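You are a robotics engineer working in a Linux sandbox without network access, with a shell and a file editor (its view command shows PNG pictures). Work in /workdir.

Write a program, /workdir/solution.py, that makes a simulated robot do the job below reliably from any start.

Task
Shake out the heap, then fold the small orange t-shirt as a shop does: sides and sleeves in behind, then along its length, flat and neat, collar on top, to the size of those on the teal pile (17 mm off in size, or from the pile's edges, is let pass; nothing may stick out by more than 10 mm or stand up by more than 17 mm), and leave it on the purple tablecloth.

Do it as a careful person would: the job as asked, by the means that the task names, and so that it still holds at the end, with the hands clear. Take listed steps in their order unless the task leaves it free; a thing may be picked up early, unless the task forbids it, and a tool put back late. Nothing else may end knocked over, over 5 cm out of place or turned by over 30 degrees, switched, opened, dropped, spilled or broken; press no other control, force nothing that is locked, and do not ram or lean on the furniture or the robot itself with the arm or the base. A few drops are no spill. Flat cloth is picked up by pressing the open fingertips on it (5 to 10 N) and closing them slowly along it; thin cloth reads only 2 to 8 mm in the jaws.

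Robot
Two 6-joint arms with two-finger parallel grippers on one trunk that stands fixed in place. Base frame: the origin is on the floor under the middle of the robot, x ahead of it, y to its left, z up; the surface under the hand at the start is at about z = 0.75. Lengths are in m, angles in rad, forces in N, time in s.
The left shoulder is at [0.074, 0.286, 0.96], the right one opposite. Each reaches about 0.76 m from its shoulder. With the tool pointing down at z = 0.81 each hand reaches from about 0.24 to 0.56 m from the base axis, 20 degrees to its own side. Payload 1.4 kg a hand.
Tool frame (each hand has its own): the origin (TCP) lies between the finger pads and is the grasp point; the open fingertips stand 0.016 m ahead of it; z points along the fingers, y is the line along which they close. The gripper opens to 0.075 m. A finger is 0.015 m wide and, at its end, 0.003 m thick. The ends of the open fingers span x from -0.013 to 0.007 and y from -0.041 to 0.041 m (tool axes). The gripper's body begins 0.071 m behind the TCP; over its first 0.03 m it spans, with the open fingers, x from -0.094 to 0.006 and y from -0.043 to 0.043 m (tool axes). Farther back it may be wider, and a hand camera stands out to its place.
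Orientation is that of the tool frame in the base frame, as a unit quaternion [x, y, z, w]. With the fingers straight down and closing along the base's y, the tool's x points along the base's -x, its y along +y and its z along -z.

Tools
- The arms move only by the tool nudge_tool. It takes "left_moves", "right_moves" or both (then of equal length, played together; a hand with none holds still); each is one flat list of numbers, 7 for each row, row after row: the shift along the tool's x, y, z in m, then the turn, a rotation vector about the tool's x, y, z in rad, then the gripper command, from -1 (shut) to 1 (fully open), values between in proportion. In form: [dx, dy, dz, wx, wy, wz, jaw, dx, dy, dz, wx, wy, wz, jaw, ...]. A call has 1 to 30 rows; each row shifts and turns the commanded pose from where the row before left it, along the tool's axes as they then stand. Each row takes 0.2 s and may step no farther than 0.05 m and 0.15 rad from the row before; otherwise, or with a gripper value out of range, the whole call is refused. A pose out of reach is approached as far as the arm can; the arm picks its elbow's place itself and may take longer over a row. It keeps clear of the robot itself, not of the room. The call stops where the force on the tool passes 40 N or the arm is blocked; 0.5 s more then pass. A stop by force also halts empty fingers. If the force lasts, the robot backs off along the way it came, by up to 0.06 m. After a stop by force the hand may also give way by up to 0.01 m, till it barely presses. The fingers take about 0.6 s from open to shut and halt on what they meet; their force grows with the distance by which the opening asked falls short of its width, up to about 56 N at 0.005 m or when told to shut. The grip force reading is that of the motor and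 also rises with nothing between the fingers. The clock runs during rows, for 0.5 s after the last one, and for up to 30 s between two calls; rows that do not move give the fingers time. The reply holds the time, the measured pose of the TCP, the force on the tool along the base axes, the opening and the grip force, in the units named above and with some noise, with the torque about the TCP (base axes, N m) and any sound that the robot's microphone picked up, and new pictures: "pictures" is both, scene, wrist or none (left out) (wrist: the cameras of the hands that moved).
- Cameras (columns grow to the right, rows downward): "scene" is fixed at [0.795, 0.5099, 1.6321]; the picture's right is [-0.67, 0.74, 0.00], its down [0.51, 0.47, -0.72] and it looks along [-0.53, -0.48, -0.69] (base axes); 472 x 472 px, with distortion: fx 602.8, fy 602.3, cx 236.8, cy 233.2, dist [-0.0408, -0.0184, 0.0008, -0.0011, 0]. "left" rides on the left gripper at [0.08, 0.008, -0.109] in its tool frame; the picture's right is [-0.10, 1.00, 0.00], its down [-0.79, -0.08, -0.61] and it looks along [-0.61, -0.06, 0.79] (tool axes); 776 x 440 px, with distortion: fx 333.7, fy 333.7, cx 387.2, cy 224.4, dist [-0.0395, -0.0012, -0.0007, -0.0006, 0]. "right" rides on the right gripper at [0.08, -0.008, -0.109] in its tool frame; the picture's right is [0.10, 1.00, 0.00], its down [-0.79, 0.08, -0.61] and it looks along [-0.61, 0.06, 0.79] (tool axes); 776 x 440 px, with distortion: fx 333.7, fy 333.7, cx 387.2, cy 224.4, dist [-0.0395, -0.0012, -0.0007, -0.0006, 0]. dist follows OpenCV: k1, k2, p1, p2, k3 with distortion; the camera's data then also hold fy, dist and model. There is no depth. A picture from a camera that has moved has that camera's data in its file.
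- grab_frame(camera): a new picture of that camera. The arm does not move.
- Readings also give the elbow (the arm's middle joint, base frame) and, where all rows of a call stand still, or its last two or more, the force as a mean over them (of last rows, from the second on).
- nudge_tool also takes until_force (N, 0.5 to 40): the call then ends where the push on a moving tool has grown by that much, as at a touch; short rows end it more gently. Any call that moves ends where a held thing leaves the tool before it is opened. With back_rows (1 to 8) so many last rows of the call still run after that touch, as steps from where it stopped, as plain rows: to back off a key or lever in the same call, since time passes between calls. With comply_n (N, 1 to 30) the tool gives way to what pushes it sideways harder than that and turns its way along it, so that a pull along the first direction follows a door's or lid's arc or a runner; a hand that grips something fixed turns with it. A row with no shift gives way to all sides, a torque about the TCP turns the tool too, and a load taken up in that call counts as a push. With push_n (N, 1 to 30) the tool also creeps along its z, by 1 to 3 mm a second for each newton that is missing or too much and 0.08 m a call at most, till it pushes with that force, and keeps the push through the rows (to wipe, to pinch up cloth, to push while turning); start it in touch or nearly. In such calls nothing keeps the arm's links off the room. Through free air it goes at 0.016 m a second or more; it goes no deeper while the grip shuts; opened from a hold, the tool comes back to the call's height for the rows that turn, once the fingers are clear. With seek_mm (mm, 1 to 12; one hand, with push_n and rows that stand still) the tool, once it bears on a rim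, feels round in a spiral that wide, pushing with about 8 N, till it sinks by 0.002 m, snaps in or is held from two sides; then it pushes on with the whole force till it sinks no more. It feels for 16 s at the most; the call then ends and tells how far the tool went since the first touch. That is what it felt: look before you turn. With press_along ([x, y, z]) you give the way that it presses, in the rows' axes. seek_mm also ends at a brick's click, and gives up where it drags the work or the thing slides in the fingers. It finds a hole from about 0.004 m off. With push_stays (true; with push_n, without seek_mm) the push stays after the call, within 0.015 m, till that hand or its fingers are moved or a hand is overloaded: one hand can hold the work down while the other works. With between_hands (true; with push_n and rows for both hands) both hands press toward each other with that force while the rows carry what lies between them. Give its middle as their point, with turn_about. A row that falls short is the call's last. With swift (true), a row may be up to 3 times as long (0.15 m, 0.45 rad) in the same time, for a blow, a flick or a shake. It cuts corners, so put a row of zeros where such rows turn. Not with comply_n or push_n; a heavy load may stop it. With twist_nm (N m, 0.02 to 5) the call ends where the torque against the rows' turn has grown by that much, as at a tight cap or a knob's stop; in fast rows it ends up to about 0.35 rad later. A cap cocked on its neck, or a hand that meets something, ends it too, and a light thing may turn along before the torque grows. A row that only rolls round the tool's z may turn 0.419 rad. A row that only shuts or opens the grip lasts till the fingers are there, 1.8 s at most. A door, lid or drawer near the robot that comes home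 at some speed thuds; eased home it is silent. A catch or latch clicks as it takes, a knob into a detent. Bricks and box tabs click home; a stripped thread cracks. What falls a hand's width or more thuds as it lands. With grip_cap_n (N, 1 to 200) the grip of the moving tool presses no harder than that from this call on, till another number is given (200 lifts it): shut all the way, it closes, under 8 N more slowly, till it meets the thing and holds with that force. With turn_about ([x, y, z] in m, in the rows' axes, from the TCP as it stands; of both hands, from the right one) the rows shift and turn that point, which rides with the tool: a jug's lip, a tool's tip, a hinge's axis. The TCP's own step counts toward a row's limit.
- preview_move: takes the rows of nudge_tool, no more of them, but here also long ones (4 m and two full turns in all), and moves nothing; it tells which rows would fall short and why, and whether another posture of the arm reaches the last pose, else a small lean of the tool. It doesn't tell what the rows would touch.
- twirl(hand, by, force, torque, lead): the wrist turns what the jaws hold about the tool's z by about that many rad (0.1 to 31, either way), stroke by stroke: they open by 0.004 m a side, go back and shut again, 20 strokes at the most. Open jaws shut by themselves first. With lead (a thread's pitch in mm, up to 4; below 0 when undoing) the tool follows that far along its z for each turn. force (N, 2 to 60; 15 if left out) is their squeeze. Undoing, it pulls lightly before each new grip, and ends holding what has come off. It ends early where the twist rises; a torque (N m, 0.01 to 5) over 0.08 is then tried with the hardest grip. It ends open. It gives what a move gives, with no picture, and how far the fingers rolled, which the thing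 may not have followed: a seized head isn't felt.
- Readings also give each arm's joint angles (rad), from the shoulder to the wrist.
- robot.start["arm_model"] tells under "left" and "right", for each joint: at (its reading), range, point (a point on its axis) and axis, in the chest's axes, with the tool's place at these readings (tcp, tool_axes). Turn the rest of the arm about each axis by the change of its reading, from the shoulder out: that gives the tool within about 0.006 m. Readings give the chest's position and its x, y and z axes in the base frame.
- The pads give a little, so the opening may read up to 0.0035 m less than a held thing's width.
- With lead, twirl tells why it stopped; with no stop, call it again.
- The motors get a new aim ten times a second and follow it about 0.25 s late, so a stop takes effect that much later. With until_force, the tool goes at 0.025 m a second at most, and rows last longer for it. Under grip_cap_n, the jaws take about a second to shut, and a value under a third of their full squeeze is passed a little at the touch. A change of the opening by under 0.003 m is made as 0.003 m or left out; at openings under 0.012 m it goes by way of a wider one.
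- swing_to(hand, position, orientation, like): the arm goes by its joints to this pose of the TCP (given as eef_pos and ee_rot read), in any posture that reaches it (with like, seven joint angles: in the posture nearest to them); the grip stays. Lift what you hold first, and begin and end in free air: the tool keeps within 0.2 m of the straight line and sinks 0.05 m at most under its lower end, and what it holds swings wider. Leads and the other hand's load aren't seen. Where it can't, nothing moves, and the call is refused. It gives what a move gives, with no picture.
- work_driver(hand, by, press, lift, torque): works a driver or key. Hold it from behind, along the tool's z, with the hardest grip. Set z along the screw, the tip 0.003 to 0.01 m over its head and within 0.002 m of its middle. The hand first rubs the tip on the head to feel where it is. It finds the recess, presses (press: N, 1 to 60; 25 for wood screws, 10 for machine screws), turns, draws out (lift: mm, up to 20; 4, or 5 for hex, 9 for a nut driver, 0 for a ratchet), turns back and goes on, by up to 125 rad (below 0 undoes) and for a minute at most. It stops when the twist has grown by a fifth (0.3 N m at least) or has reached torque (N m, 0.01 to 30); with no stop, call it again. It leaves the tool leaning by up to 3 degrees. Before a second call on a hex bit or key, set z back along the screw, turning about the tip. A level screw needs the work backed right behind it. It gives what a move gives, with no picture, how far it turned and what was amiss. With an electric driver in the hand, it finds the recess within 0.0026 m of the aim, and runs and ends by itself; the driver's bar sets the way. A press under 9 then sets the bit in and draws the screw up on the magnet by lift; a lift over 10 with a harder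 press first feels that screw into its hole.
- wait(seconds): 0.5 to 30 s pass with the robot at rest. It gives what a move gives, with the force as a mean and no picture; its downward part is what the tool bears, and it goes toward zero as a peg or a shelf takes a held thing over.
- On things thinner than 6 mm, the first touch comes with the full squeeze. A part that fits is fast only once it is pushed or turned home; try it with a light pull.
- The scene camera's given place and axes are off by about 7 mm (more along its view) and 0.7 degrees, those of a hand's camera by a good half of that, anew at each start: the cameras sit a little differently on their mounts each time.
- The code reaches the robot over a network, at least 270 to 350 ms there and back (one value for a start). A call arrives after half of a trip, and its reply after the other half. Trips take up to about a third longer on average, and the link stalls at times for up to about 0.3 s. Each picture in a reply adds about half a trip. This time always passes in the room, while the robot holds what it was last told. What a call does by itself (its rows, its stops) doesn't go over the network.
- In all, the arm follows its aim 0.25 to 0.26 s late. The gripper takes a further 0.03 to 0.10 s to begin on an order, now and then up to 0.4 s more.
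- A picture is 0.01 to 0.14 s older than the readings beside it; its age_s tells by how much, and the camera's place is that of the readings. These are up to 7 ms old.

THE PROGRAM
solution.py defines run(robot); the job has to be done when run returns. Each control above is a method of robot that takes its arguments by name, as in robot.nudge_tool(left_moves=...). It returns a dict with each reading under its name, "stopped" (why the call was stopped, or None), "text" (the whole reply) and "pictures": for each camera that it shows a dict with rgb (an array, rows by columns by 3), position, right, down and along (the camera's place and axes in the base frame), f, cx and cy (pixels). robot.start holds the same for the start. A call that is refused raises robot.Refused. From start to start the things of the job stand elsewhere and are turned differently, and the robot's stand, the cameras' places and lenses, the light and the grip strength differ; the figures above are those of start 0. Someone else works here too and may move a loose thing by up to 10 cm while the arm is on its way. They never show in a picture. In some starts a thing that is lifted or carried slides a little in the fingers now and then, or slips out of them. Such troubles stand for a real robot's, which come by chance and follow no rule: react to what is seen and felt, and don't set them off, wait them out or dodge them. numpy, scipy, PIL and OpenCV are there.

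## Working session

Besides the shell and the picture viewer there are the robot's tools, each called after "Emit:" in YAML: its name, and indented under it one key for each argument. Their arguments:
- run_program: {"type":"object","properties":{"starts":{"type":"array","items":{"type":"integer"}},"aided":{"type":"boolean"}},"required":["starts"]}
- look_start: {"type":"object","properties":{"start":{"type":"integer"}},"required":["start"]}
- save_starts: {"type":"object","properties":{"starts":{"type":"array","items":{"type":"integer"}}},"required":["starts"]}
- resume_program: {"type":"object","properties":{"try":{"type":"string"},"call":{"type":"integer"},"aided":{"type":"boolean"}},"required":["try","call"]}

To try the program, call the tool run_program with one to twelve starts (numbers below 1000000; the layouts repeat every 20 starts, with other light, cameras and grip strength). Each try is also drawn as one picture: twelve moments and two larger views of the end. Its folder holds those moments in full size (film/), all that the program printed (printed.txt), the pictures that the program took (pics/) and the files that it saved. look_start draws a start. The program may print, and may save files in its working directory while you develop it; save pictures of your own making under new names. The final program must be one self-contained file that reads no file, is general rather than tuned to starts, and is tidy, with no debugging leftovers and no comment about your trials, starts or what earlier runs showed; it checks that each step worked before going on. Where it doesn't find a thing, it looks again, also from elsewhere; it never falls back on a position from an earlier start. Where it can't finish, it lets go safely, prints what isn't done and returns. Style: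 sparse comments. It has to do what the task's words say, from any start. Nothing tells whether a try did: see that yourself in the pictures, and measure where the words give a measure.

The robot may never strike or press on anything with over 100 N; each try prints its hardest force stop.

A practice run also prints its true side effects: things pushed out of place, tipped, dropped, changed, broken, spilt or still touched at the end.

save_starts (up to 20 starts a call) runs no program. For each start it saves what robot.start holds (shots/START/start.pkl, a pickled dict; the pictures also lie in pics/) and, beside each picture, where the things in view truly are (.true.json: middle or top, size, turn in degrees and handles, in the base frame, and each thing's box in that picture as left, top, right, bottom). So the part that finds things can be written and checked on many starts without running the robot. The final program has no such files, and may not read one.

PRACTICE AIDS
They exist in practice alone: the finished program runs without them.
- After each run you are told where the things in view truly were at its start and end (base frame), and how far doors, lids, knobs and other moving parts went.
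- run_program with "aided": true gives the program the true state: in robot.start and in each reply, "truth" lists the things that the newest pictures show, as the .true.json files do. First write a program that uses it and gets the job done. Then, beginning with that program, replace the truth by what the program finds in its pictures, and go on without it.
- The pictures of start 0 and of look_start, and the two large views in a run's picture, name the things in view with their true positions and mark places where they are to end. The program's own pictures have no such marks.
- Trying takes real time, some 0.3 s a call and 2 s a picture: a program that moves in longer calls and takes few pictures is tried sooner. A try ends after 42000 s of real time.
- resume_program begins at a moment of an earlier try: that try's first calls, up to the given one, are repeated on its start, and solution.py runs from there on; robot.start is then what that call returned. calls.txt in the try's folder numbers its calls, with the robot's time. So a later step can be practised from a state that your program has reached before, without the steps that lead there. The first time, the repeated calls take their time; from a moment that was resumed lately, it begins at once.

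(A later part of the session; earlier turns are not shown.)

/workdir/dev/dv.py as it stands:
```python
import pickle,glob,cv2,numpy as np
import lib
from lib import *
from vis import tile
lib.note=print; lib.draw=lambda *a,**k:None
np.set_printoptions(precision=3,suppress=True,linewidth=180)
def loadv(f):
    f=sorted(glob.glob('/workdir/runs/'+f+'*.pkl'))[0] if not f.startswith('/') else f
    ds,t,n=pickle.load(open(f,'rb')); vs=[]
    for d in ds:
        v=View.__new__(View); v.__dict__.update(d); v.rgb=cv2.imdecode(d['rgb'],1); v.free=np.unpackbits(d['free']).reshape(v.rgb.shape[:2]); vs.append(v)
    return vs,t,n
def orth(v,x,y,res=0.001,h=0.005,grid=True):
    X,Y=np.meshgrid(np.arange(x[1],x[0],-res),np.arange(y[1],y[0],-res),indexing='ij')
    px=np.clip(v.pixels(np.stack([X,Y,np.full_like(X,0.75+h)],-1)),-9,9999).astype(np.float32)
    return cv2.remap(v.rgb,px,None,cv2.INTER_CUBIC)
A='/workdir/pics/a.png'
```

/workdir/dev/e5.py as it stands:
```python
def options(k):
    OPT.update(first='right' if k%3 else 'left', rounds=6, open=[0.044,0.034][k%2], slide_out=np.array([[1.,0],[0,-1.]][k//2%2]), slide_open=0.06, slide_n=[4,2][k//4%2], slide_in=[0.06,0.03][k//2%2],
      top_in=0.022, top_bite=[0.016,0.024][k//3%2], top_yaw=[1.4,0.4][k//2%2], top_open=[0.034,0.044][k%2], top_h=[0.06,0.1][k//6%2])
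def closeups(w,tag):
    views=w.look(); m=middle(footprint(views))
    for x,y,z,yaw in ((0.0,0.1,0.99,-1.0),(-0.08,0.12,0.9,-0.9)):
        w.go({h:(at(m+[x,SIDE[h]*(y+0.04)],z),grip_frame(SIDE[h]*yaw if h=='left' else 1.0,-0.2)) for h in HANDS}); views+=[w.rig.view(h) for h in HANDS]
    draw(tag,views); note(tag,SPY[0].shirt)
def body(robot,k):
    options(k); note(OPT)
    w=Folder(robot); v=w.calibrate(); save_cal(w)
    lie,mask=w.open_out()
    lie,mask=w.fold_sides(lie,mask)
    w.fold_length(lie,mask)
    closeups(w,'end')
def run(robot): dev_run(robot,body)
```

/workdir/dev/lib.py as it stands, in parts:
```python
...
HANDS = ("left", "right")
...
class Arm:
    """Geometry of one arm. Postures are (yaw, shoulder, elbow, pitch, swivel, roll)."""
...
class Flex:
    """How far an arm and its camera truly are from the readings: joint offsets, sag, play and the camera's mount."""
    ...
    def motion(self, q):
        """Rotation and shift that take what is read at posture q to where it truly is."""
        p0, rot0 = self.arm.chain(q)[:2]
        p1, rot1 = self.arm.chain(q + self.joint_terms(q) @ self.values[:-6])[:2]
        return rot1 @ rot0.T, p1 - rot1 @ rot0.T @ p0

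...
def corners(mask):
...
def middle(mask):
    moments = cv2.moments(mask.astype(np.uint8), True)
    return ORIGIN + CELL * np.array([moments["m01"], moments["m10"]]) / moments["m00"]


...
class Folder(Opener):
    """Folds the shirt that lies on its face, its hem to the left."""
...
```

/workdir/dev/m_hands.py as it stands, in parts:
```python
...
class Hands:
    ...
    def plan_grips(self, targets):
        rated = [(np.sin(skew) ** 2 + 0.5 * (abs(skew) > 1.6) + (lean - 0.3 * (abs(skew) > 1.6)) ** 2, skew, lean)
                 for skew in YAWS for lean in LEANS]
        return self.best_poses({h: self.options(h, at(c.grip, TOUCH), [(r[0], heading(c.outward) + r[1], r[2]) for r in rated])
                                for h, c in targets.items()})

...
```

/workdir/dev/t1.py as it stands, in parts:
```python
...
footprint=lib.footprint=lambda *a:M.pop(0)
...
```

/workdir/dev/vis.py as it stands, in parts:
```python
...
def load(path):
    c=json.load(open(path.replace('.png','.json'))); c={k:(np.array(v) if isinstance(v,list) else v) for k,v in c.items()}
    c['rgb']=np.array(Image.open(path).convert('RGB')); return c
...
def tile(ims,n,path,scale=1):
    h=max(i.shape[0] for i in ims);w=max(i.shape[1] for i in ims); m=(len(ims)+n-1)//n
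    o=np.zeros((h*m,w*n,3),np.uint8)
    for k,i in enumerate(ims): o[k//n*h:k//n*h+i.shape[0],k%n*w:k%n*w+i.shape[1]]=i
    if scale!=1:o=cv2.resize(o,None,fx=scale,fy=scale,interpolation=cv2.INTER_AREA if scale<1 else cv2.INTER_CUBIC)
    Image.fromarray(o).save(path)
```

View /workdir/pics/a.png

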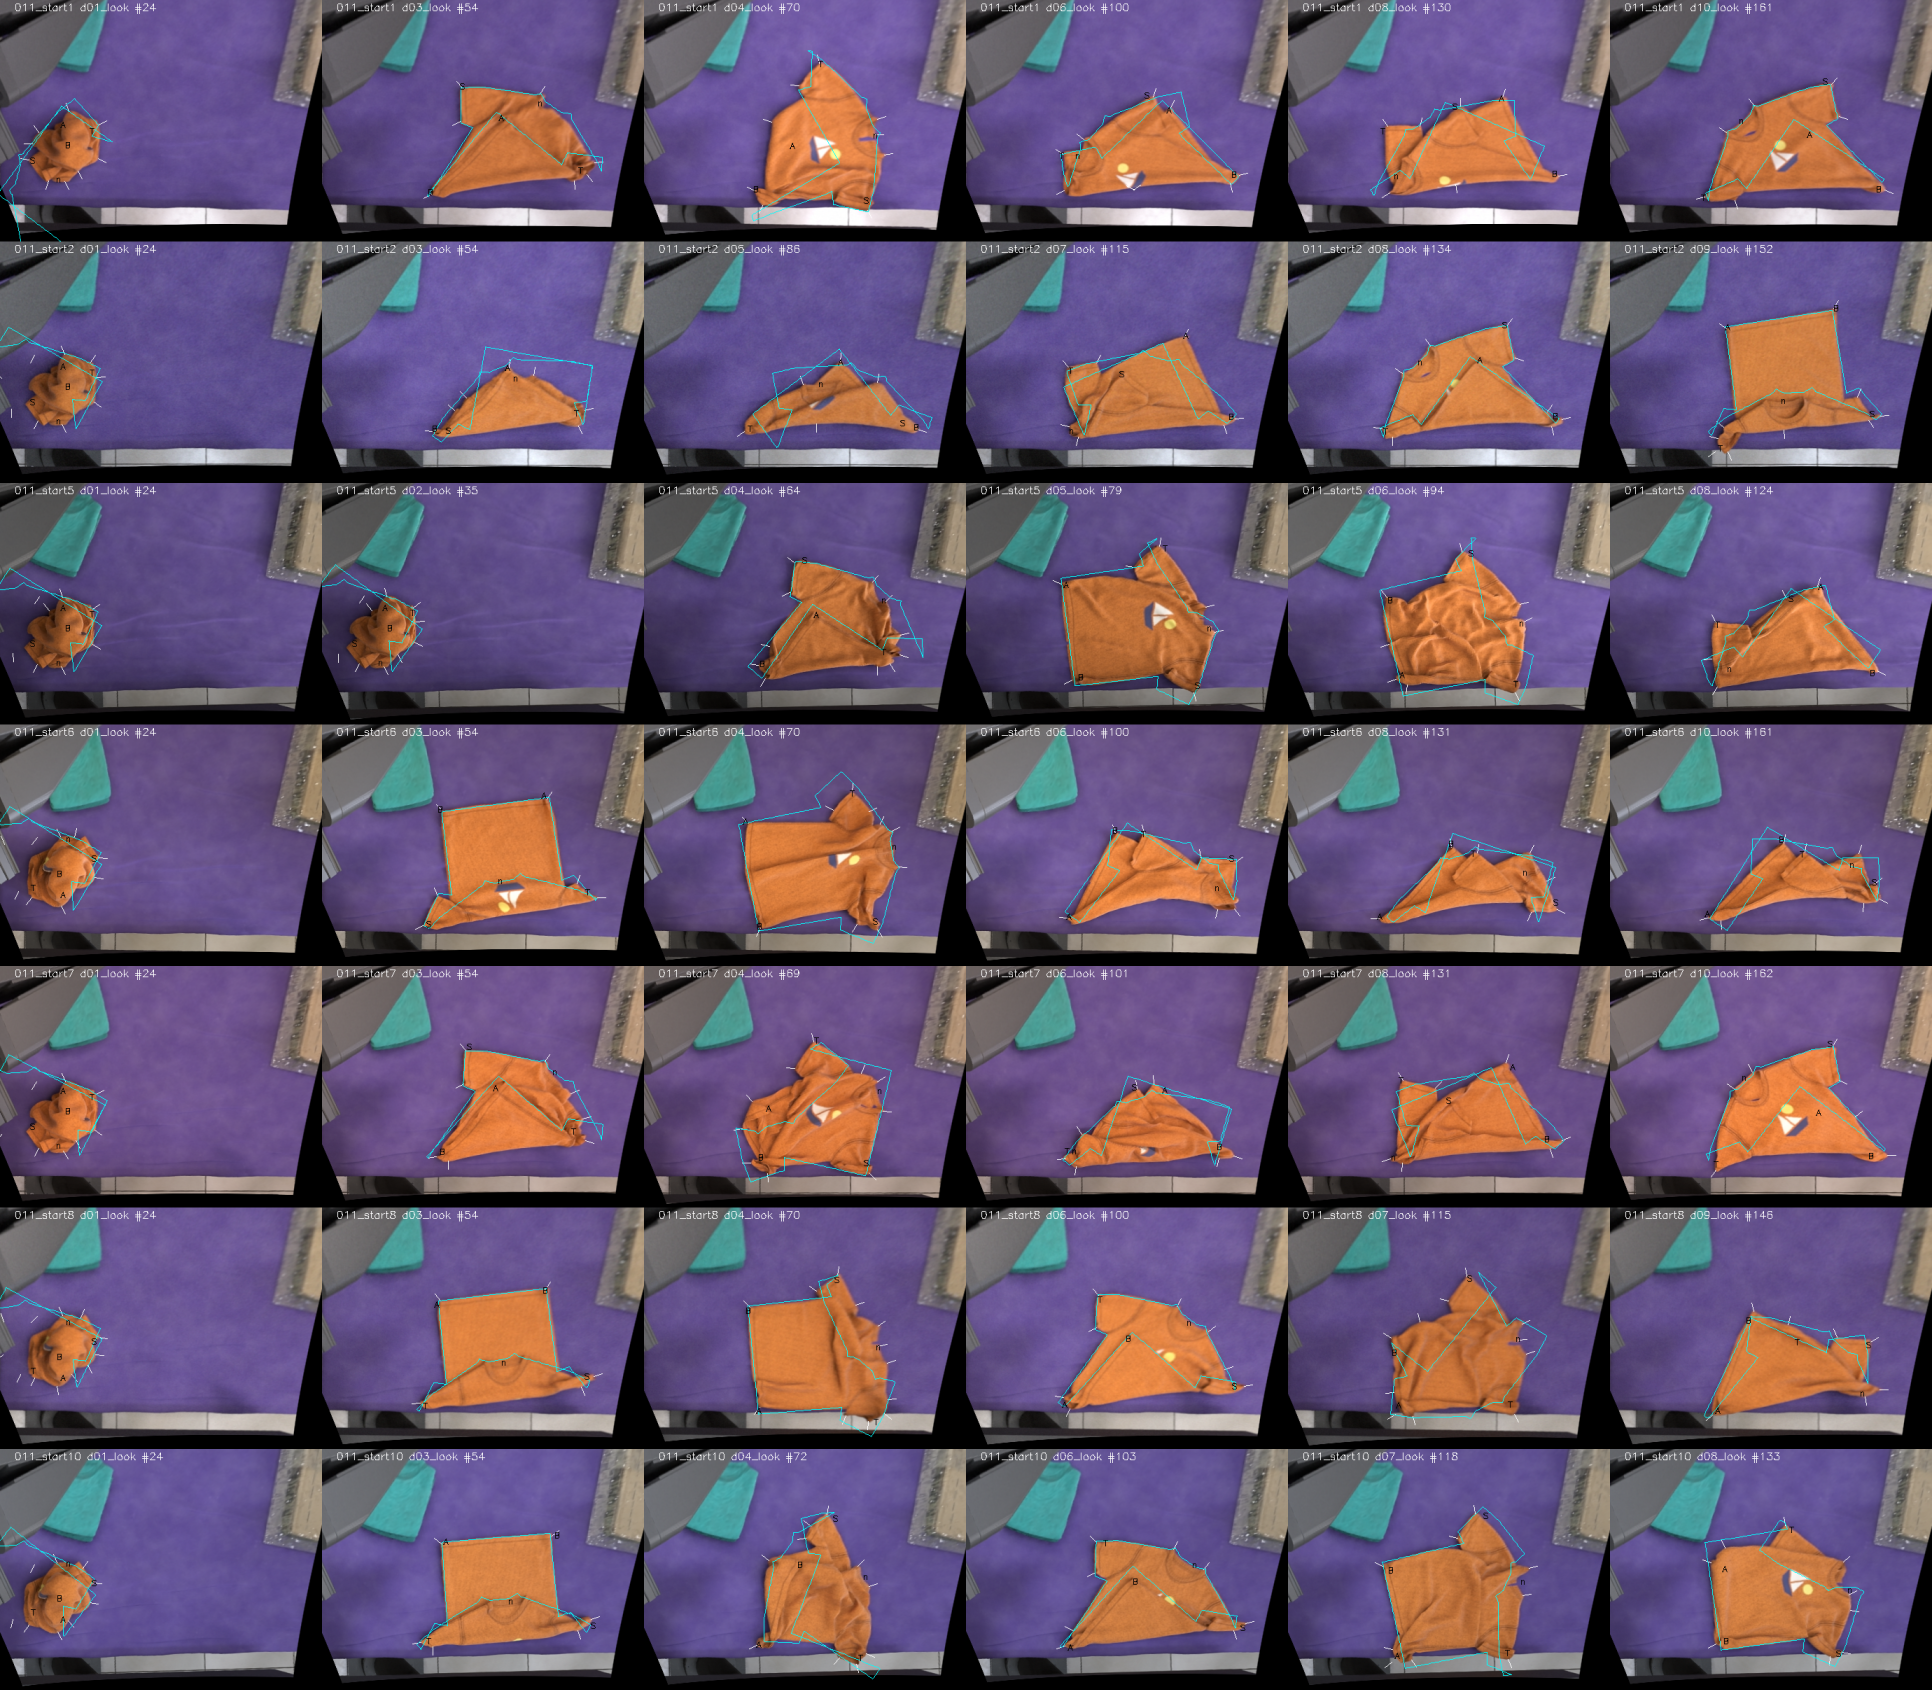

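```bash
cd /workdir/runs; for s in 4 6 8 10 11; do echo == $s; grep -E "truth|^look" 011_start$s/log.txt | grep -B1 "^look" | grep truth | awk '{print $(NF-14),$(NF-13),$(NF-12),$(NF-11),$(NF-10),$(NF-9),$(NF-8),$(NF-7),$(NF-6),$(NF-5),$(NF-4),$(NF-3),$(NF-2),$(NF-1),$NF}' | cut -c1-120; done; sed -n 1,200p 011_start8/log.txt | grep -E "^#(2[5-9]|[3-6][0-9]) " | grep nudge | cut -c1-230
```

```text
== 4
0.752], [0.363, 0.151, 0.751], [0.409, 0.051, 0.751], [0.323, 0.224, 0.751]] [0.463, 0.126, 0.752] 0.19 0.868
0.762], [0.537, -0.353, 0.766], [0.277, -0.45, 0.76], [0.241, 0.024, 0.753]] [0.339, -0.213, 0.756] 0.71 0.781
0.772], [0.475, 0.025, 0.77], [0.617, -0.237, 0.753], [0.204, -0.313, 0.762]] [0.405, -0.368, 0.752] 0.81 0.798
0.756], [0.396, -0.062, 0.755], [0.253, -0.32, 0.758], [0.404, 0.026, 0.757]] [0.42, -0.19, 0.752] 0.44 0.787
0.762], [0.557, -0.368, 0.761], [0.253, -0.441, 0.772], [0.233, 0.019, 0.764]] [0.294, -0.214, 0.764] 0.75 0.786
0.761], [0.491, -0.029, 0.779], [0.575, -0.26, 0.752], [0.19, -0.326, 0.779]] [0.338, -0.336, 0.759] 0.67 0.788
== 6
0.752], [0.363, 0.151, 0.751], [0.409, 0.051, 0.751], [0.323, 0.224, 0.751]] [0.463, 0.126, 0.752] 0.19 0.868
0.762], [0.547, -0.016, 0.756], [0.221, 0.017, 0.758], [0.313, -0.441, 0.754]] [0.344, -0.189, 0.752] 0.75 0.781
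0.756], [0.215, -0.009, 0.757], [0.227, -0.339, 0.764], [0.594, -0.275, 0.757]] [0.443, -0.394, 0.755] 0.78 0.798
0.753], [0.488, -0.103, 0.752], [0.408, -0.439, 0.756], [0.478, -0.189, 0.763]] [0.325, -0.397, 0.775] 0.47 0.79
0.757], [0.45, -0.145, 0.754], [0.283, -0.444, 0.754], [0.422, -0.211, 0.764]] [0.368, -0.356, 0.752] 0.4 0.781
0.761], [0.462, -0.169, 0.761], [0.34, -0.434, 0.758], [0.421, -0.23, 0.765]] [0.39, -0.371, 0.752] 0.35 0.786
== 8
0.752], [0.363, 0.151, 0.751], [0.409, 0.051, 0.751], [0.323, 0.224, 0.751]] [0.463, 0.126, 0.752] 0.19 0.868
0.759], [0.554, -0.316, 0.763], [0.309, -0.436, 0.752], [0.225, 0.025, 0.759]] [0.348, -0.198, 0.756] 0.71 0.777
0.76], [0.497, 0.025, 0.756], [0.583, -0.231, 0.752], [0.179, -0.344, 0.736]] [0.391, -0.349, 0.752] 0.78 0.787
0.751], [0.417, -0.142, 0.756], [0.28, -0.446, 0.767], [0.528, -0.064, 0.754]] [0.462, -0.317, 0.752] 0.65 0.783
0.764], [0.375, 0.018, 0.752], [0.587, -0.198, 0.752], [0.227, -0.316, 0.766]] [0.417, -0.335, 0.752] 0.69 0.788
0.772], [0.469, -0.075, 0.752], [0.398, -0.419, 0.751], [0.405, -0.216, 0.755]] [0.259, -0.4, 0.775] 0.55 0.79
== 10
0.752], [0.363, 0.151, 0.751], [0.409, 0.051, 0.751], [0.323, 0.224, 0.751]] [0.463, 0.126, 0.752] 0.19 0.868
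0.756], [0.544, -0.35, 0.762], [0.286, -0.454, 0.757], [0.242, 0.014, 0.765]] [0.357, -0.219, 0.757] 0.69 0.778
0.771], [0.461, -0.123, 0.79], [0.592, -0.227, 0.751], [0.194, -0.301, 0.755]] [0.427, -0.313, 0.76] 0.59 0.805
0.76], [0.413, -0.162, 0.756], [0.279, -0.47, 0.765], [0.521, -0.081, 0.755]] [0.461, -0.331, 0.752] 0.64 0.775
0.761], [0.444, 0.028, 0.752], [0.599, -0.245, 0.751], [0.209, -0.308, 0.771]] [0.413, -0.351, 0.752] 0.77 0.786
0.752], [0.242, -0.01, 0.759], [0.207, -0.332, 0.761], [0.56, -0.201, 0.761]] [0.388, -0.365, 0.752] 0.73 0.788
== 11
0.752], [0.363, 0.151, 0.751], [0.409, 0.051, 0.751], [0.323, 0.224, 0.751]] [0.463, 0.126, 0.752] 0.19 0.868
0.761], [0.542, -0.311, 0.763], [0.302, -0.427, 0.752], [0.251, 0.017, 0.754]] [0.37, -0.192, 0.756] 0.66 0.778
0.769], [0.425, -0.071, 0.752], [0.516, -0.214, 0.751], [0.254, -0.368, 0.762]] [0.392, -0.182, 0.757] 0.46 0.792
0.76], [0.249, 0.046, 0.762], [0.558, -0.07, 0.752], [0.289, -0.448, 0.774]] [0.481, -0.322, 0.752] 0.61 0.782
0.752], [0.264, -0.005, 0.763], [0.174, -0.308, 0.744], [0.638, -0.226, 0.754]] [0.418, -0.368, 0.752] 0.83 0.777
0.756], [0.487, 0.084, 0.752], [0.624, -0.196, 0.753], [0.221, -0.319, 0.767]] [0.439, -0.346, 0.77] 0.86 0.779
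#25 [  131|  54.3] nudge  left_moves=7 | l [0.378 0.506 1.299] F=[-0.1, -3.1, -2.6] w=0.0 g=45.4
#26 [  133|  57.7] nudge  right_moves=12 | r [0.416 0.054 0.88 ] F=[-2.6, -2.4, 0.0] w=44.3 g=0.1
#28 [  139|  60.1] nudge  right_moves=5 | r [0.416 0.059 0.769] F=[-4.1, -3.8, 7.5] w=44.2 g=0.0
#29 [  157|  61.8] nudge  right_moves=4 push_n=6 | r [0.416 0.06  0.769] F=[-2.4, -3.2, 8.7] w=44.1 g=0.2
#30 [  213|  68.6] nudge  right_moves=5 push_n=6 | r [0.423 0.065 0.768] F=[-1.0, -3.3, 6.4] w=3.3 g=59.0
#31 [  223|  69.9] nudge  right_moves=2 | r [0.408 0.053 0.793] F=[3.3, 1.6, -0.8] w=3.2 g=59.0
#32 [  278|  75.4] nudge  right_moves=23 | r [0.428 0.075 1.293] F=[-2.5, -1.7, -3.3] w=3.1 g=59.2
#33 [  296|  77.9] nudge  right_moves=6 swift=True | r [0.429 0.076 1.296] F=[-1.8, -1.6, -3.4] w=3.1 g=59.1
#34 [  333|  82.3] nudge  right_moves=17 | r [ 0.286 -0.298  0.88 ] F=[1.1, 0.1, 0.5] w=3.0 g=59.7
#35 [  357|  84.7] nudge  left_moves=7 | l [0.433 0.228 1.296] F=[2.6, 1.0, 2.5] w=0.0 g=45.6
#37 [  399|  88.9] nudge  left_moves=13 | l [0.47  0.096 0.847] F=[-4.0, 1.7, -0.5] w=44.1 g=0.1
#39 [  420|  91.1] nudge  left_moves=4 | l [0.475 0.1   0.77 ] F=[0.2, -0.3, 0.5] w=44.1 g=0.0
#40 [  434|  92.8] nudge  left_moves=4 push_n=6 | l [0.475 0.099 0.767] F=[-2.4, 1.7, 6.3] w=44.1 g=0.0
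#41 [  456|  95.1] nudge  left_moves=5 push_n=6 | l [0.478 0.093 0.767] F=[0.4, -0.4, 7.9] w=2.9 g=59.1
#42 [  469|  96.5] nudge  left_moves=3 | l [0.469 0.103 0.798] F=[1.1, -0.3, -0.4] w=2.9 g=58.9
#43 [  491|  98.7] nudge  left_moves=6 right_moves=6 | l [0.343 0.019 0.994] F=[1.4, -0.5, -1.9] w=2.7 g=59.0 | r [ 0.387 -0.418  1.   ] F=[3.6, -0.9, 1.1] w=3.0 g=59.0
#44 [  502|  99.8] nudge  left_moves=1 right_moves=1 | l [0.339 0.035 0.996] F=[3.2, -2.9, 1.0] w=2.7 g=59.2 | r [ 0.386 -0.435  1.002] F=[-3.6, 2.1, -2.1] w=3.0 g=59.2
#45 [  511| 100.9] nudge  left_moves=1 right_moves=1 | l [0.339 0.049 0.997] F=[2.2, -2.5, 1.0] w=2.7 g=58.9 | r [ 0.388 -0.449  1.002] F=[-2.4, 3.5, -1.3] w=3.0 g=59.5
#46 [  521| 101.9] nudge  left_moves=1 right_moves=1 | l [0.34 0.06 1.  ] F=[2.7, -6.7, 1.1] w=2.7 g=59.5 | r [ 0.389 -0.46   1.004] F=[-1.8, 5.3, -2.8] w=3.0 g=59.2
#47 [  551| 105.0] nudge  left_moves=10 right_moves=10 | l [0.491 0.06  1.159] F=[-2.1, 0.4, -2.2] w=2.7 g=59.5 | r [ 0.54  -0.416  1.17 ] F=[2.7, 0.0, 1.7] w=2.9 g=59.7
#48 [  572| 107.2] nudge  right_moves=6 left_moves=6 swift=True | l [0.491 0.057 1.165] F=[-2.4, 0.5, -3.1] w=2.7 g=58.5 | r [ 0.541 -0.418  1.173] F=[-2.9, 1.7, -1.7] w=2.9 g=59.1
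#49 [  610| 111.1] nudge  left_moves=15 right_moves=15 | l [0.239 0.041 0.775] F=[2.8, -2.1, -2.1] w=2.6 g=58.7 | r [ 0.291 -0.441  0.779] F=[1.7, -0.7, -0.4] w=2.7 g=59.1
#50 [  623| 112.6] nudge  left_moves=1 right_moves=1 | l [0.237 0.044 0.775] F=[0.5, 0.2, -0.7] w=43.9 g=0.1 | r [ 0.289 -0.442  0.778] F=[1.7, -0.4, -1.6] w=44.4 g=0.0
#51 [  634| 114.0] nudge  left_moves=3 right_moves=3 | l [0.236 0.043 0.853] F=[-0.5, -0.6, -0.6] w=43.9 g=0.1 | r [ 0.29  -0.442  0.854] F=[0.7, -0.1, -2.0] w=44.4 g=0.1
#52 [  637| 118.0] nudge  left_moves=15 right_moves=15 | l [0.434 0.225 1.3  ] F=[-2.5, -2.4, -3.0] w=0.0 g=45.2 | r [ 0.349 -0.352  1.102] F=[0.8, -0.5, -1.1] w=0.0 g=45.2
#55 [  645| 127.6] nudge  left_moves=30 right_moves=30 | l [ 0.504 -0.017  0.844] F=[1.8, -0.6, 1.4] w=44.0 g=0.0 | r [0.228 0.018 0.847] F=[-0.4, -1.1, -0.4] w=43.6 g=0.2
#58 [  651| 130.5] nudge  left_moves=4 right_moves=4 | l [ 0.508 -0.015  0.766] F=[-2.1, 1.1, 1.3] w=44.0 g=0.0 | r [0.226 0.034 0.771] F=[-0.3, 1.1, 4.8] w=43.6 g=0.1
#59 [  660| 132.1] nudge  left_moves=4 right_moves=4 push_n=6 | l [ 0.507 -0.018  0.764] F=[-4.1, 3.5, 5.3] w=44.1 g=0.0 | r [0.226 0.033 0.771] F=[-0.2, -0.8, 6.6] w=43.6 g=0.1
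#60 [  682| 134.7] nudge  left_moves=5 right_moves=5 push_n=6 | l [ 0.505 -0.022  0.764] F=[-4.8, 3.4, 6.3] w=3.3 g=51.9 | r [0.231 0.031 0.771] F=[1.2, 1.7, 9.4] w=3.1 g=50.7
#61 [  695| 136.2] nudge  left_moves=3 right_moves=3 | l [ 0.507 -0.017  0.793] F=[-0.5, 0.2, -1.5] w=3.2 g=51.2 | r [0.224 0.034 0.799] F=[0.8, -0.4, -1.6] w=3.0 g=51.3
#62 [  761| 142.9] nudge  left_moves=27 right_moves=27 | l [ 0.462 -0.017  1.308] F=[-0.6, -1.3, -0.2] w=2.9 g=50.2 | r [ 0.445 -0.339  1.314] F=[0.2, 0.8, 1.0] w=3.0 g=50.5
#63 [  780| 145.0] nudge  right_moves=6 left_moves=6 swift=True | l [ 0.461 -0.02   1.308] F=[-2.1, 0.7, -2.7] w=2.9 g=49.7 | r [ 0.449 -0.339  1.317] F=[-1.0, 0.0, -2.2] w=3.0 g=50.3
#64 [  828| 150.2] nudge  left_moves=21 right_moves=21 | l [ 0.245 -0.004  0.776] F=[5.6, -1.4, 6.9] w=2.9 g=50.0 | r [ 0.217 -0.328  0.772] F=[2.1, 0.8, -0.1] w=2.9 g=50.4
#65 [  839| 151.4] nudge  left_moves=1 right_moves=1 | l [0.24  0.002 0.774] F=[1.4, 0.1, 1.3] w=43.7 g=0.2 | r [ 0.214 -0.329  0.773] F=[-0.8, 0.8, 0.2] w=43.9 g=0.0
#66 [  849| 152.8] nudge  left_moves=3 right_moves=3 | l [0.238 0.003 0.851] F=[1.3, -0.7, -2.1] w=43.6 g=0.1 | r [ 0.214 -0.328  0.852] F=[0.6, -0.5, -1.0] w=43.9 g=0.0
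#67 [  856| 160.0] nudge  left_moves=30 right_moves=30 | l [0.441 0.202 1.258] F=[0.1, -0.4, -1.4] w=0.0 g=45.8 | r [ 0.339 -0.328  1.065] F=[1.6, -0.7, 1.1] w=0.0 g=45.7
#68 [  857| 161.4] nudge  left_moves=3 right_moves=3 | l [0.428 0.228 1.295] F=[-0.8, -1.3, -1.2] w=0.0 g=45.4 | r [ 0.344 -0.355  1.095] F=[-1.0, 2.6, -2.1] w=0.0 g=45.3
```

```bash
cd /workdir/dev; cat > t2.py <<'E'
from dv import *
ims=[]
for f in ['011_start4/d03','011_start8/d03','011_start10/d03','011_start11/d03','011_start6/d03','011_start2/d09']:
    vs,t,n=loadv(f)
    ims.append(orth(vs[1],(0.17,0.47),(-0.52,0.12),0.001))
print(t)
tile(ims,3,A,1)
E
python3 t2.py
```

```text
{'name': 'small orange t-shirt', 'centre': [0.365, -0.188, 0.757], 'corners': [[0.599, -0.324, 0.761], [0.545, -0.017, 0.753], [0.192, -0.003, 0.778], [0.293, -0.439, 0.764]], 'top_z': 0.782, 'own_corners': [[0.545, -0.017, 0.753], [0.599, -0.324, 0.761], [0.298, -0.429, 0.768], [0.201, 0.003, 0.773]], 'lies_open': 0.72, 'neck': [0.335, -0.174, 0.767]}
```

View /workdir/pics/a.png

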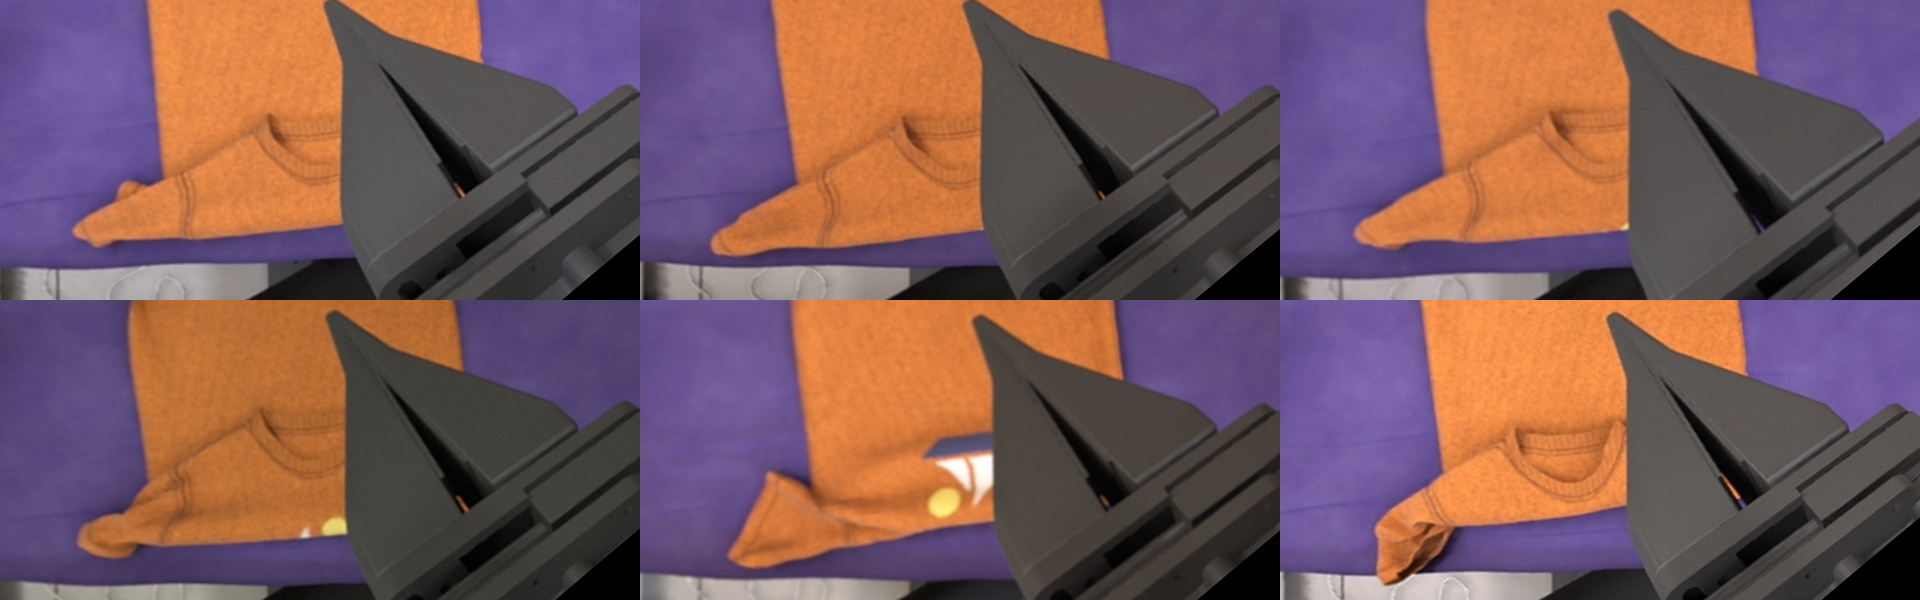

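```bash
cd /workdir/runs; for s in 4 5 11; do echo == $s; grep -B6 "^SETBACK" 011_start$s/log.txt | grep -v -E "truth|grab_" | cut -c1-420; done; cd ../dev; cat > t2.py <<'E'
from dv import *
st=pickle.load(open('/workdir/shots/0/start.pkl','rb'))
arms={h:Arm(st['arm_model'][h],st['chest position']) for h in HANDS}
rows=[]
for s in (1,2,4,5,6,7,8,10,11):
    rec=pickle.load(open(f'/workdir/runs/011_start{s}/rec.pkl','rb')); cal=pickle.load(open(f'/workdir/runs/011_start{s}/cal.pkl','rb'))
    o={h:[] for h in HANDS}
    for n,name,k,tag,r in rec:
        if k.get('push_n'):
            for h in HANDS:
                if len(k.get(h+'_moves',[]))==28:
                    f=Flex(arms[h]); f.values=cal[h]; q=np.array(r[h+'_joint angles'])[arms[h].used]
                    e,sh=f.motion(q); p=e@np.array(r[h+'_eef_pos'])+sh; R=e@Rotation.from_quat(r[h+'_ee_rot']).as_matrix()
                    lean=np.degrees(np.arcsin(-R[2,0])); low=min((p+R@[x,y,0.016])[2] for x in (-0.007,0.007) for y in (-0.022,0.022))
                    o[h].append(f'{lean:.0f}:{(p[2]-0.75)*1000:.1f}'); rows.append((s,h=='left',lean,p[2]-0.75))
    for h in HANDS: print(s,h,' '.join(o[h]))
E
python3 t2.py
```

```text
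== 4
  hover left [0.387 0.149] [0.002 0.006] 0.96 yaw 90 out 100 lean 0
#85 [ 1112| 208.3] nudge  left_moves=4 | l [0.383 0.146 0.774] F=[-1.1, -0.8, 1.6] w=44.4 g=0.1
#86 [ 1124| 209.9] nudge  left_moves=4 push_n=6 | l [0.382 0.145 0.766] F=[-1.6, 1.9, 9.7] w=44.4 g=0.0
#87 [ 1132| 211.0] nudge  left_moves=5 push_n=6 | l [0.381 0.145 0.767] F=[-1.9, 2.4, 4.0] w=38.6 g=0.0 stops so far: 1, the hardest at 40 N stopped in row 1 (left hand): the force on the tool passed its limit at 40 N (the readings are from after the stop); the commanded pose is now the measured one
SETBACK stopped in row 1 (left hand): the force on the tool passed its limit at 40 N (the readings are from after the stop); the commanded pose is now the measured one
== 5
  hover right [0.419 0.068] [0.002 0.   ] 0.97 yaw -57 out -57 lean 0
#28 [  150|  61.8] nudge  right_moves=5 | r [0.432 0.058 0.769] F=[0.4, 0.2, 4.4] w=44.5 g=0.1
#29 [  168|  63.5] nudge  right_moves=4 push_n=6 | r [0.431 0.059 0.769] F=[2.8, 1.8, 6.9] w=44.5 g=0.0
#30 [  194|  65.9] nudge  right_moves=5 push_n=6 | r [0.432 0.061 0.77 ] F=[0.6, 0.0, 1.9] w=8.7 g=0.5 stopped in row 4 (right hand): the held thing left the tool; the commanded pose is now the measured one
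SETBACK stopped in row 4 (right hand): the held thing left the tool; the commanded pose is now the measured one
== 11
  hover right [ 0.599 -0.197] [0.    0.002] 0.97 yaw 10 out 10 lean 27
#137 [ 2003| 331.9] nudge  left_moves=4 right_moves=4 | l [0.483 0.064 0.769] F=[-2.5, 1.2, 1.6] w=44.2 g=0.1 | r [ 0.615 -0.182  0.778] F=[0.7, 0.4, 1.4] w=44.2 g=0.0
#138 [ 2012| 333.5] nudge  left_moves=4 right_moves=4 push_n=6 | l [0.483 0.064 0.768] F=[0.8, 0.5, 7.3] w=44.2 g=0.0 | r [ 0.615 -0.182  0.774] F=[-6.7, -2.0, 7.3] w=44.2 g=0.0
#139 [ 2023| 335.6] nudge  left_moves=5 right_moves=5 push_n=6 | l [0.482 0.063 0.769] F=[-1.7, 1.9, 1.8] w=14.7 g=1.5 | r [ 0.616 -0.184  0.775] F=[0.8, 0.4, 3.1] w=16.0 g=1.7 stopped in row 3 (right hand): the held thing left the tool; the commanded pose is now the measured one
SETBACK stopped in row 3 (right hand): the held thing left the tool; the commanded pose is now the measured one
1 left -0:19.3 9:20.0 -1:16.8 0:17.8 -0:16.3 -20:21.0
1 right -1:20.0 20:16.2 -0:19.5 -0:16.2 0:16.0 -0:15.5
2 left -0:13.5 -10:15.0 -1:15.2 -0:13.7 -9:15.1 38:15.2
2 right 20:22.3 -1:16.9 -1:16.2 0:15.6 0:15.9 -21:20.2
4 left -0:16.5 34:19.2 0:15.9 -0:17.5 39:18.9 0:16.9
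4 right -11:20.8 37:20.1 26:17.4 -0:17.4 38:19.3 20:17.7
5 left -0:21.5 -10:18.6 -0:13.7 21:14.4 20:16.7
5 right -1:20.4 -11:22.4 20:19.3 20:17.7 20:18.9 0:16.8
6 left -0:19.0 38:19.3 20:19.1 -20:21.5 -20:20.2 10:19.7
6 right -0:17.4 -20:21.8 0:17.5 -0:15.9 0:17.5 -1:18.2
7 left -11:18.1 -10:20.8 -0:16.9 -0:15.8 0:16.5 -20:21.2
7 right -1:20.9 20:17.8 -20:20.9 -0:18.6 0:17.7 10:17.7
8 left -1:17.3 38:19.1 0:18.0 -10:20.3 -0:18.7 -20:19.7
8 right -21:22.0 -0:21.2 19:18.5 20:20.1 1:16.1 -0:16.8
10 left -0:13.3 -20:16.5 -0:15.3 -11:19.8 0:14.5 0:13.9
10 right -21:20.3 20:19.7 20:15.5 19:17.3 20:14.7 20:15.3
11 left 10:22.5 -21:22.6 -0:21.6 20:22.8 19:22.8 0:20.9
11 right -1:20.5 9:20.1 -0:20.1 19:19.0 27:19.1 26:17.6
```

```bash
cd /workdir/dev; cat t1.py fake.py; cat > t2.py <<'E'
from dv import *
st=pickle.load(open('/workdir/shots/0/start.pkl','rb'))
class R: start=st
w=Folder(R())
for s in range(12):
    vs,t,n=loadv(f'011_start{s}/d01'); m=footprint(vs); S=np.array(t['own_corners'][2][:2])
    cs=sorted(corners(m)[:8],key=lambda c:c.fullness-np.linalg.norm(c.tip-middle(m)))
    print(s,' | '.join(f"{c.fullness:.2f} r{np.linalg.norm(c.tip-middle(m)):.3f} dS{np.linalg.norm(c.tip-S):.3f} c{w.plan_grips({'right':c})[0]:.2f}" for c in cs[:4]))
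E
python3 t2.py
```

```text
from fake import *
from lib import *
import time,sys
np.set_printoptions(suppress=True,precision=3)
src=open('e5.py').read(); draw=lambda *a,**k:None; note=lib.note=print
class S: shirt=None
SPY=[S]; exec(src); options(int(sys.argv[1]))
lib.calibrate=lambda *a:0; lib.local_shift=lambda *a:(np.zeros(2),1)
tri=lambda *p:filled([np.array(p)])
flat=[0.49,-0.37,np.pi+0.25]; clip=lambda a,b:np.c_[np.clip(PATTERN[:,0],a,b),PATTERN[:,1]]
M=[tri([0.33,0.24],[0.3,0.08],[0.44,0.1]),tri([0.3,0.1],[0.4,0.0],[0.44,-0.21]) if OPT['first']=='left' else tri([0.3,-0.2],[0.4,-0.2],[0.44,0.12]),Lie(PATTERN,[0.175,-0.225,np.pi/2+0.13,np.pi/2,-0.105]).silhouette(),Lie(PATTERN,flat).silhouette(),Lie(PATTERN,flat).silhouette(),
 Lie(clip(-1,0.095),flat).silhouette(),Lie(clip(-1,0.095),[0.375,-0.275,np.pi]).silhouette(),Lie(clip(-0.095,0.095),[0.375,-0.275,np.pi]).silhouette(),tri([0.28,-0.05],[0.47,-0.05],[0.47,0.18],[0.28,0.18])]
footprint=lib.footprint=lambda *a:M.pop(0)
lib.shows_print=lambda *a:len(M)==5
w=Folder(Fake(verbose=len(sys.argv)>2)); w.stretch=lambda:0.47; w.calibrate()
lie,mask=w.open_out(); lie,mask=w.fold_sides(lie,mask); w.fold_length(lie,mask); closeups(w,'')
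print(time.process_time(),w.rig.state['time'])
# kinematic stand-in for the robot, to catch refused rows and unreachable poses offline
import pickle,numpy as np
from scipy.spatial.transform import Rotation as Rot
import lib
lib.note=lambda *a:None; lib.draw=lambda *a,**k:None
class Fake:
    Refused=ValueError
    def __init__(s,n=0,verbose=True):
        s.start=pickle.load(open(f'/workdir/shots/{n}/start.pkl','rb')); s.s=dict(s.start); s.v=verbose
        s.arms={h:lib.Arm(s.start['arm_model'][h],s.start['chest position']) for h in lib.HANDS}
    def grab_frame(s,camera): return s.start
    def nudge_tool(s,**k):
        d=dict(s.s); P={h:(np.array(d[h+'_eef_pos']),Rot.from_quat(d[h+'_ee_rot']).as_matrix()) for h in lib.HANDS}
        rows={h:np.reshape(k[h+'_moves'],(-1,7)) for h in lib.HANDS if h+'_moves' in k}; n=len(list(rows.values())[0]); m=3 if k.get('swift') else 1; warn=set(); gap=1; cam=1
        for i in range(n):
            for h,r in rows.items():
                r=r[i]; assert np.linalg.norm(r[:3])<=0.05*m and np.linalg.norm(r[3:6])<=0.15*m and abs(r[6])<=1
                p,R=P[h]; P[h]=p,R=p+R@r[:3],R@lib.turn(r[3:6]); d[h+'_width']=max(0.002,(r[6]+1)*0.0375)
                if not s.arms[h].reaches(p,R,0): warn.add(h+' REACH')
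                if lib.body_gap(p,R)<0.01: warn.add(h+' MOUNT')
                cam=min(cam,(p+R@[0.08,0,-0.109])[2]-0.75)
            gap=min(gap,lib.Rig.arms_gap(s,P))
        for h in rows:
            p,R=P[h]; d[h+'_eef_pos']=p; d[h+'_ee_rot']=Rot.from_matrix(R).as_quat(); d[h+'_joint angles']=np.insert(s.arms[h].solve(p,R)[0],2,0)
        d['time']+=n*0.2+0.9; s.s=d
        if s.v or warn or gap<0.02 or cam<0.04: print(n,*[f"{h[0]}{P[h][0].round(2)} z{P[h][1][:,2].round(1)} x{P[h][1][:,0].round(1)}" for h in rows],'gap %.2f cam %.2f'%(gap,cam),*warn)
        return d
0 0.24 r0.098 dS0.101 cinf | 0.38 r0.138 dS0.072 cinf | 0.36 r0.109 dS0.163 c0.25 | 0.41 r0.141 dS0.206 c0.00
1 0.33 r0.112 dS0.007 c0.33 | 0.34 r0.104 dS0.175 c0.25 | 0.33 r0.097 dS0.113 c0.28 | 0.38 r0.114 dS0.218 c0.00
2 0.22 r0.097 dS0.111 cinf | 0.38 r0.156 dS0.097 cinf | 0.37 r0.126 dS0.061 cinf | 0.36 r0.104 dS0.109 c0.28
3 0.26 r0.101 dS0.115 cinf | 0.38 r0.142 dS0.217 c0.00 | 0.35 r0.109 dS0.176 c0.25 | 0.36 r0.101 dS0.106 c0.25
4 0.33 r0.152 dS0.013 c0.12 | 0.32 r0.109 dS0.248 cinf | 0.39 r0.168 dS0.310 cinf | 0.41 r0.145 dS0.276 cinf
5 0.23 r0.091 dS0.113 cinf | 0.34 r0.097 dS0.063 c0.58 | 0.41 r0.156 dS0.105 cinf | 0.41 r0.143 dS0.200 c0.00
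6 0.32 r0.147 dS0.015 c0.15 | 0.33 r0.108 dS0.236 c1.41 | 0.40 r0.163 dS0.287 cinf | 0.40 r0.134 dS0.057 c0.28
7 0.22 r0.097 dS0.105 cinf | 0.40 r0.150 dS0.088 cinf | 0.37 r0.108 dS0.160 c0.25 | 0.40 r0.143 dS0.206 c0.00
8 0.34 r0.149 dS0.017 c0.24 | 0.33 r0.109 dS0.230 c1.32 | 0.40 r0.162 dS0.291 cinf | 0.33 r0.086 dS0.186 cinf
9 0.23 r0.100 dS0.119 cinf | 0.29 r0.100 dS0.055 c0.85 | 0.38 r0.132 dS0.185 c0.50 | 0.40 r0.151 dS0.096 cinf
10 0.34 r0.150 dS0.003 c0.24 | 0.30 r0.110 dS0.255 cinf | 0.39 r0.168 dS0.311 cinf | 0.38 r0.115 dS0.176 c0.75
11 0.31 r0.112 dS0.242 c1.41 | 0.35 r0.147 dS0.017 c0.25 | 0.38 r0.136 dS0.049 c0.15 | 0.36 r0.114 dS0.176 c0.28
```

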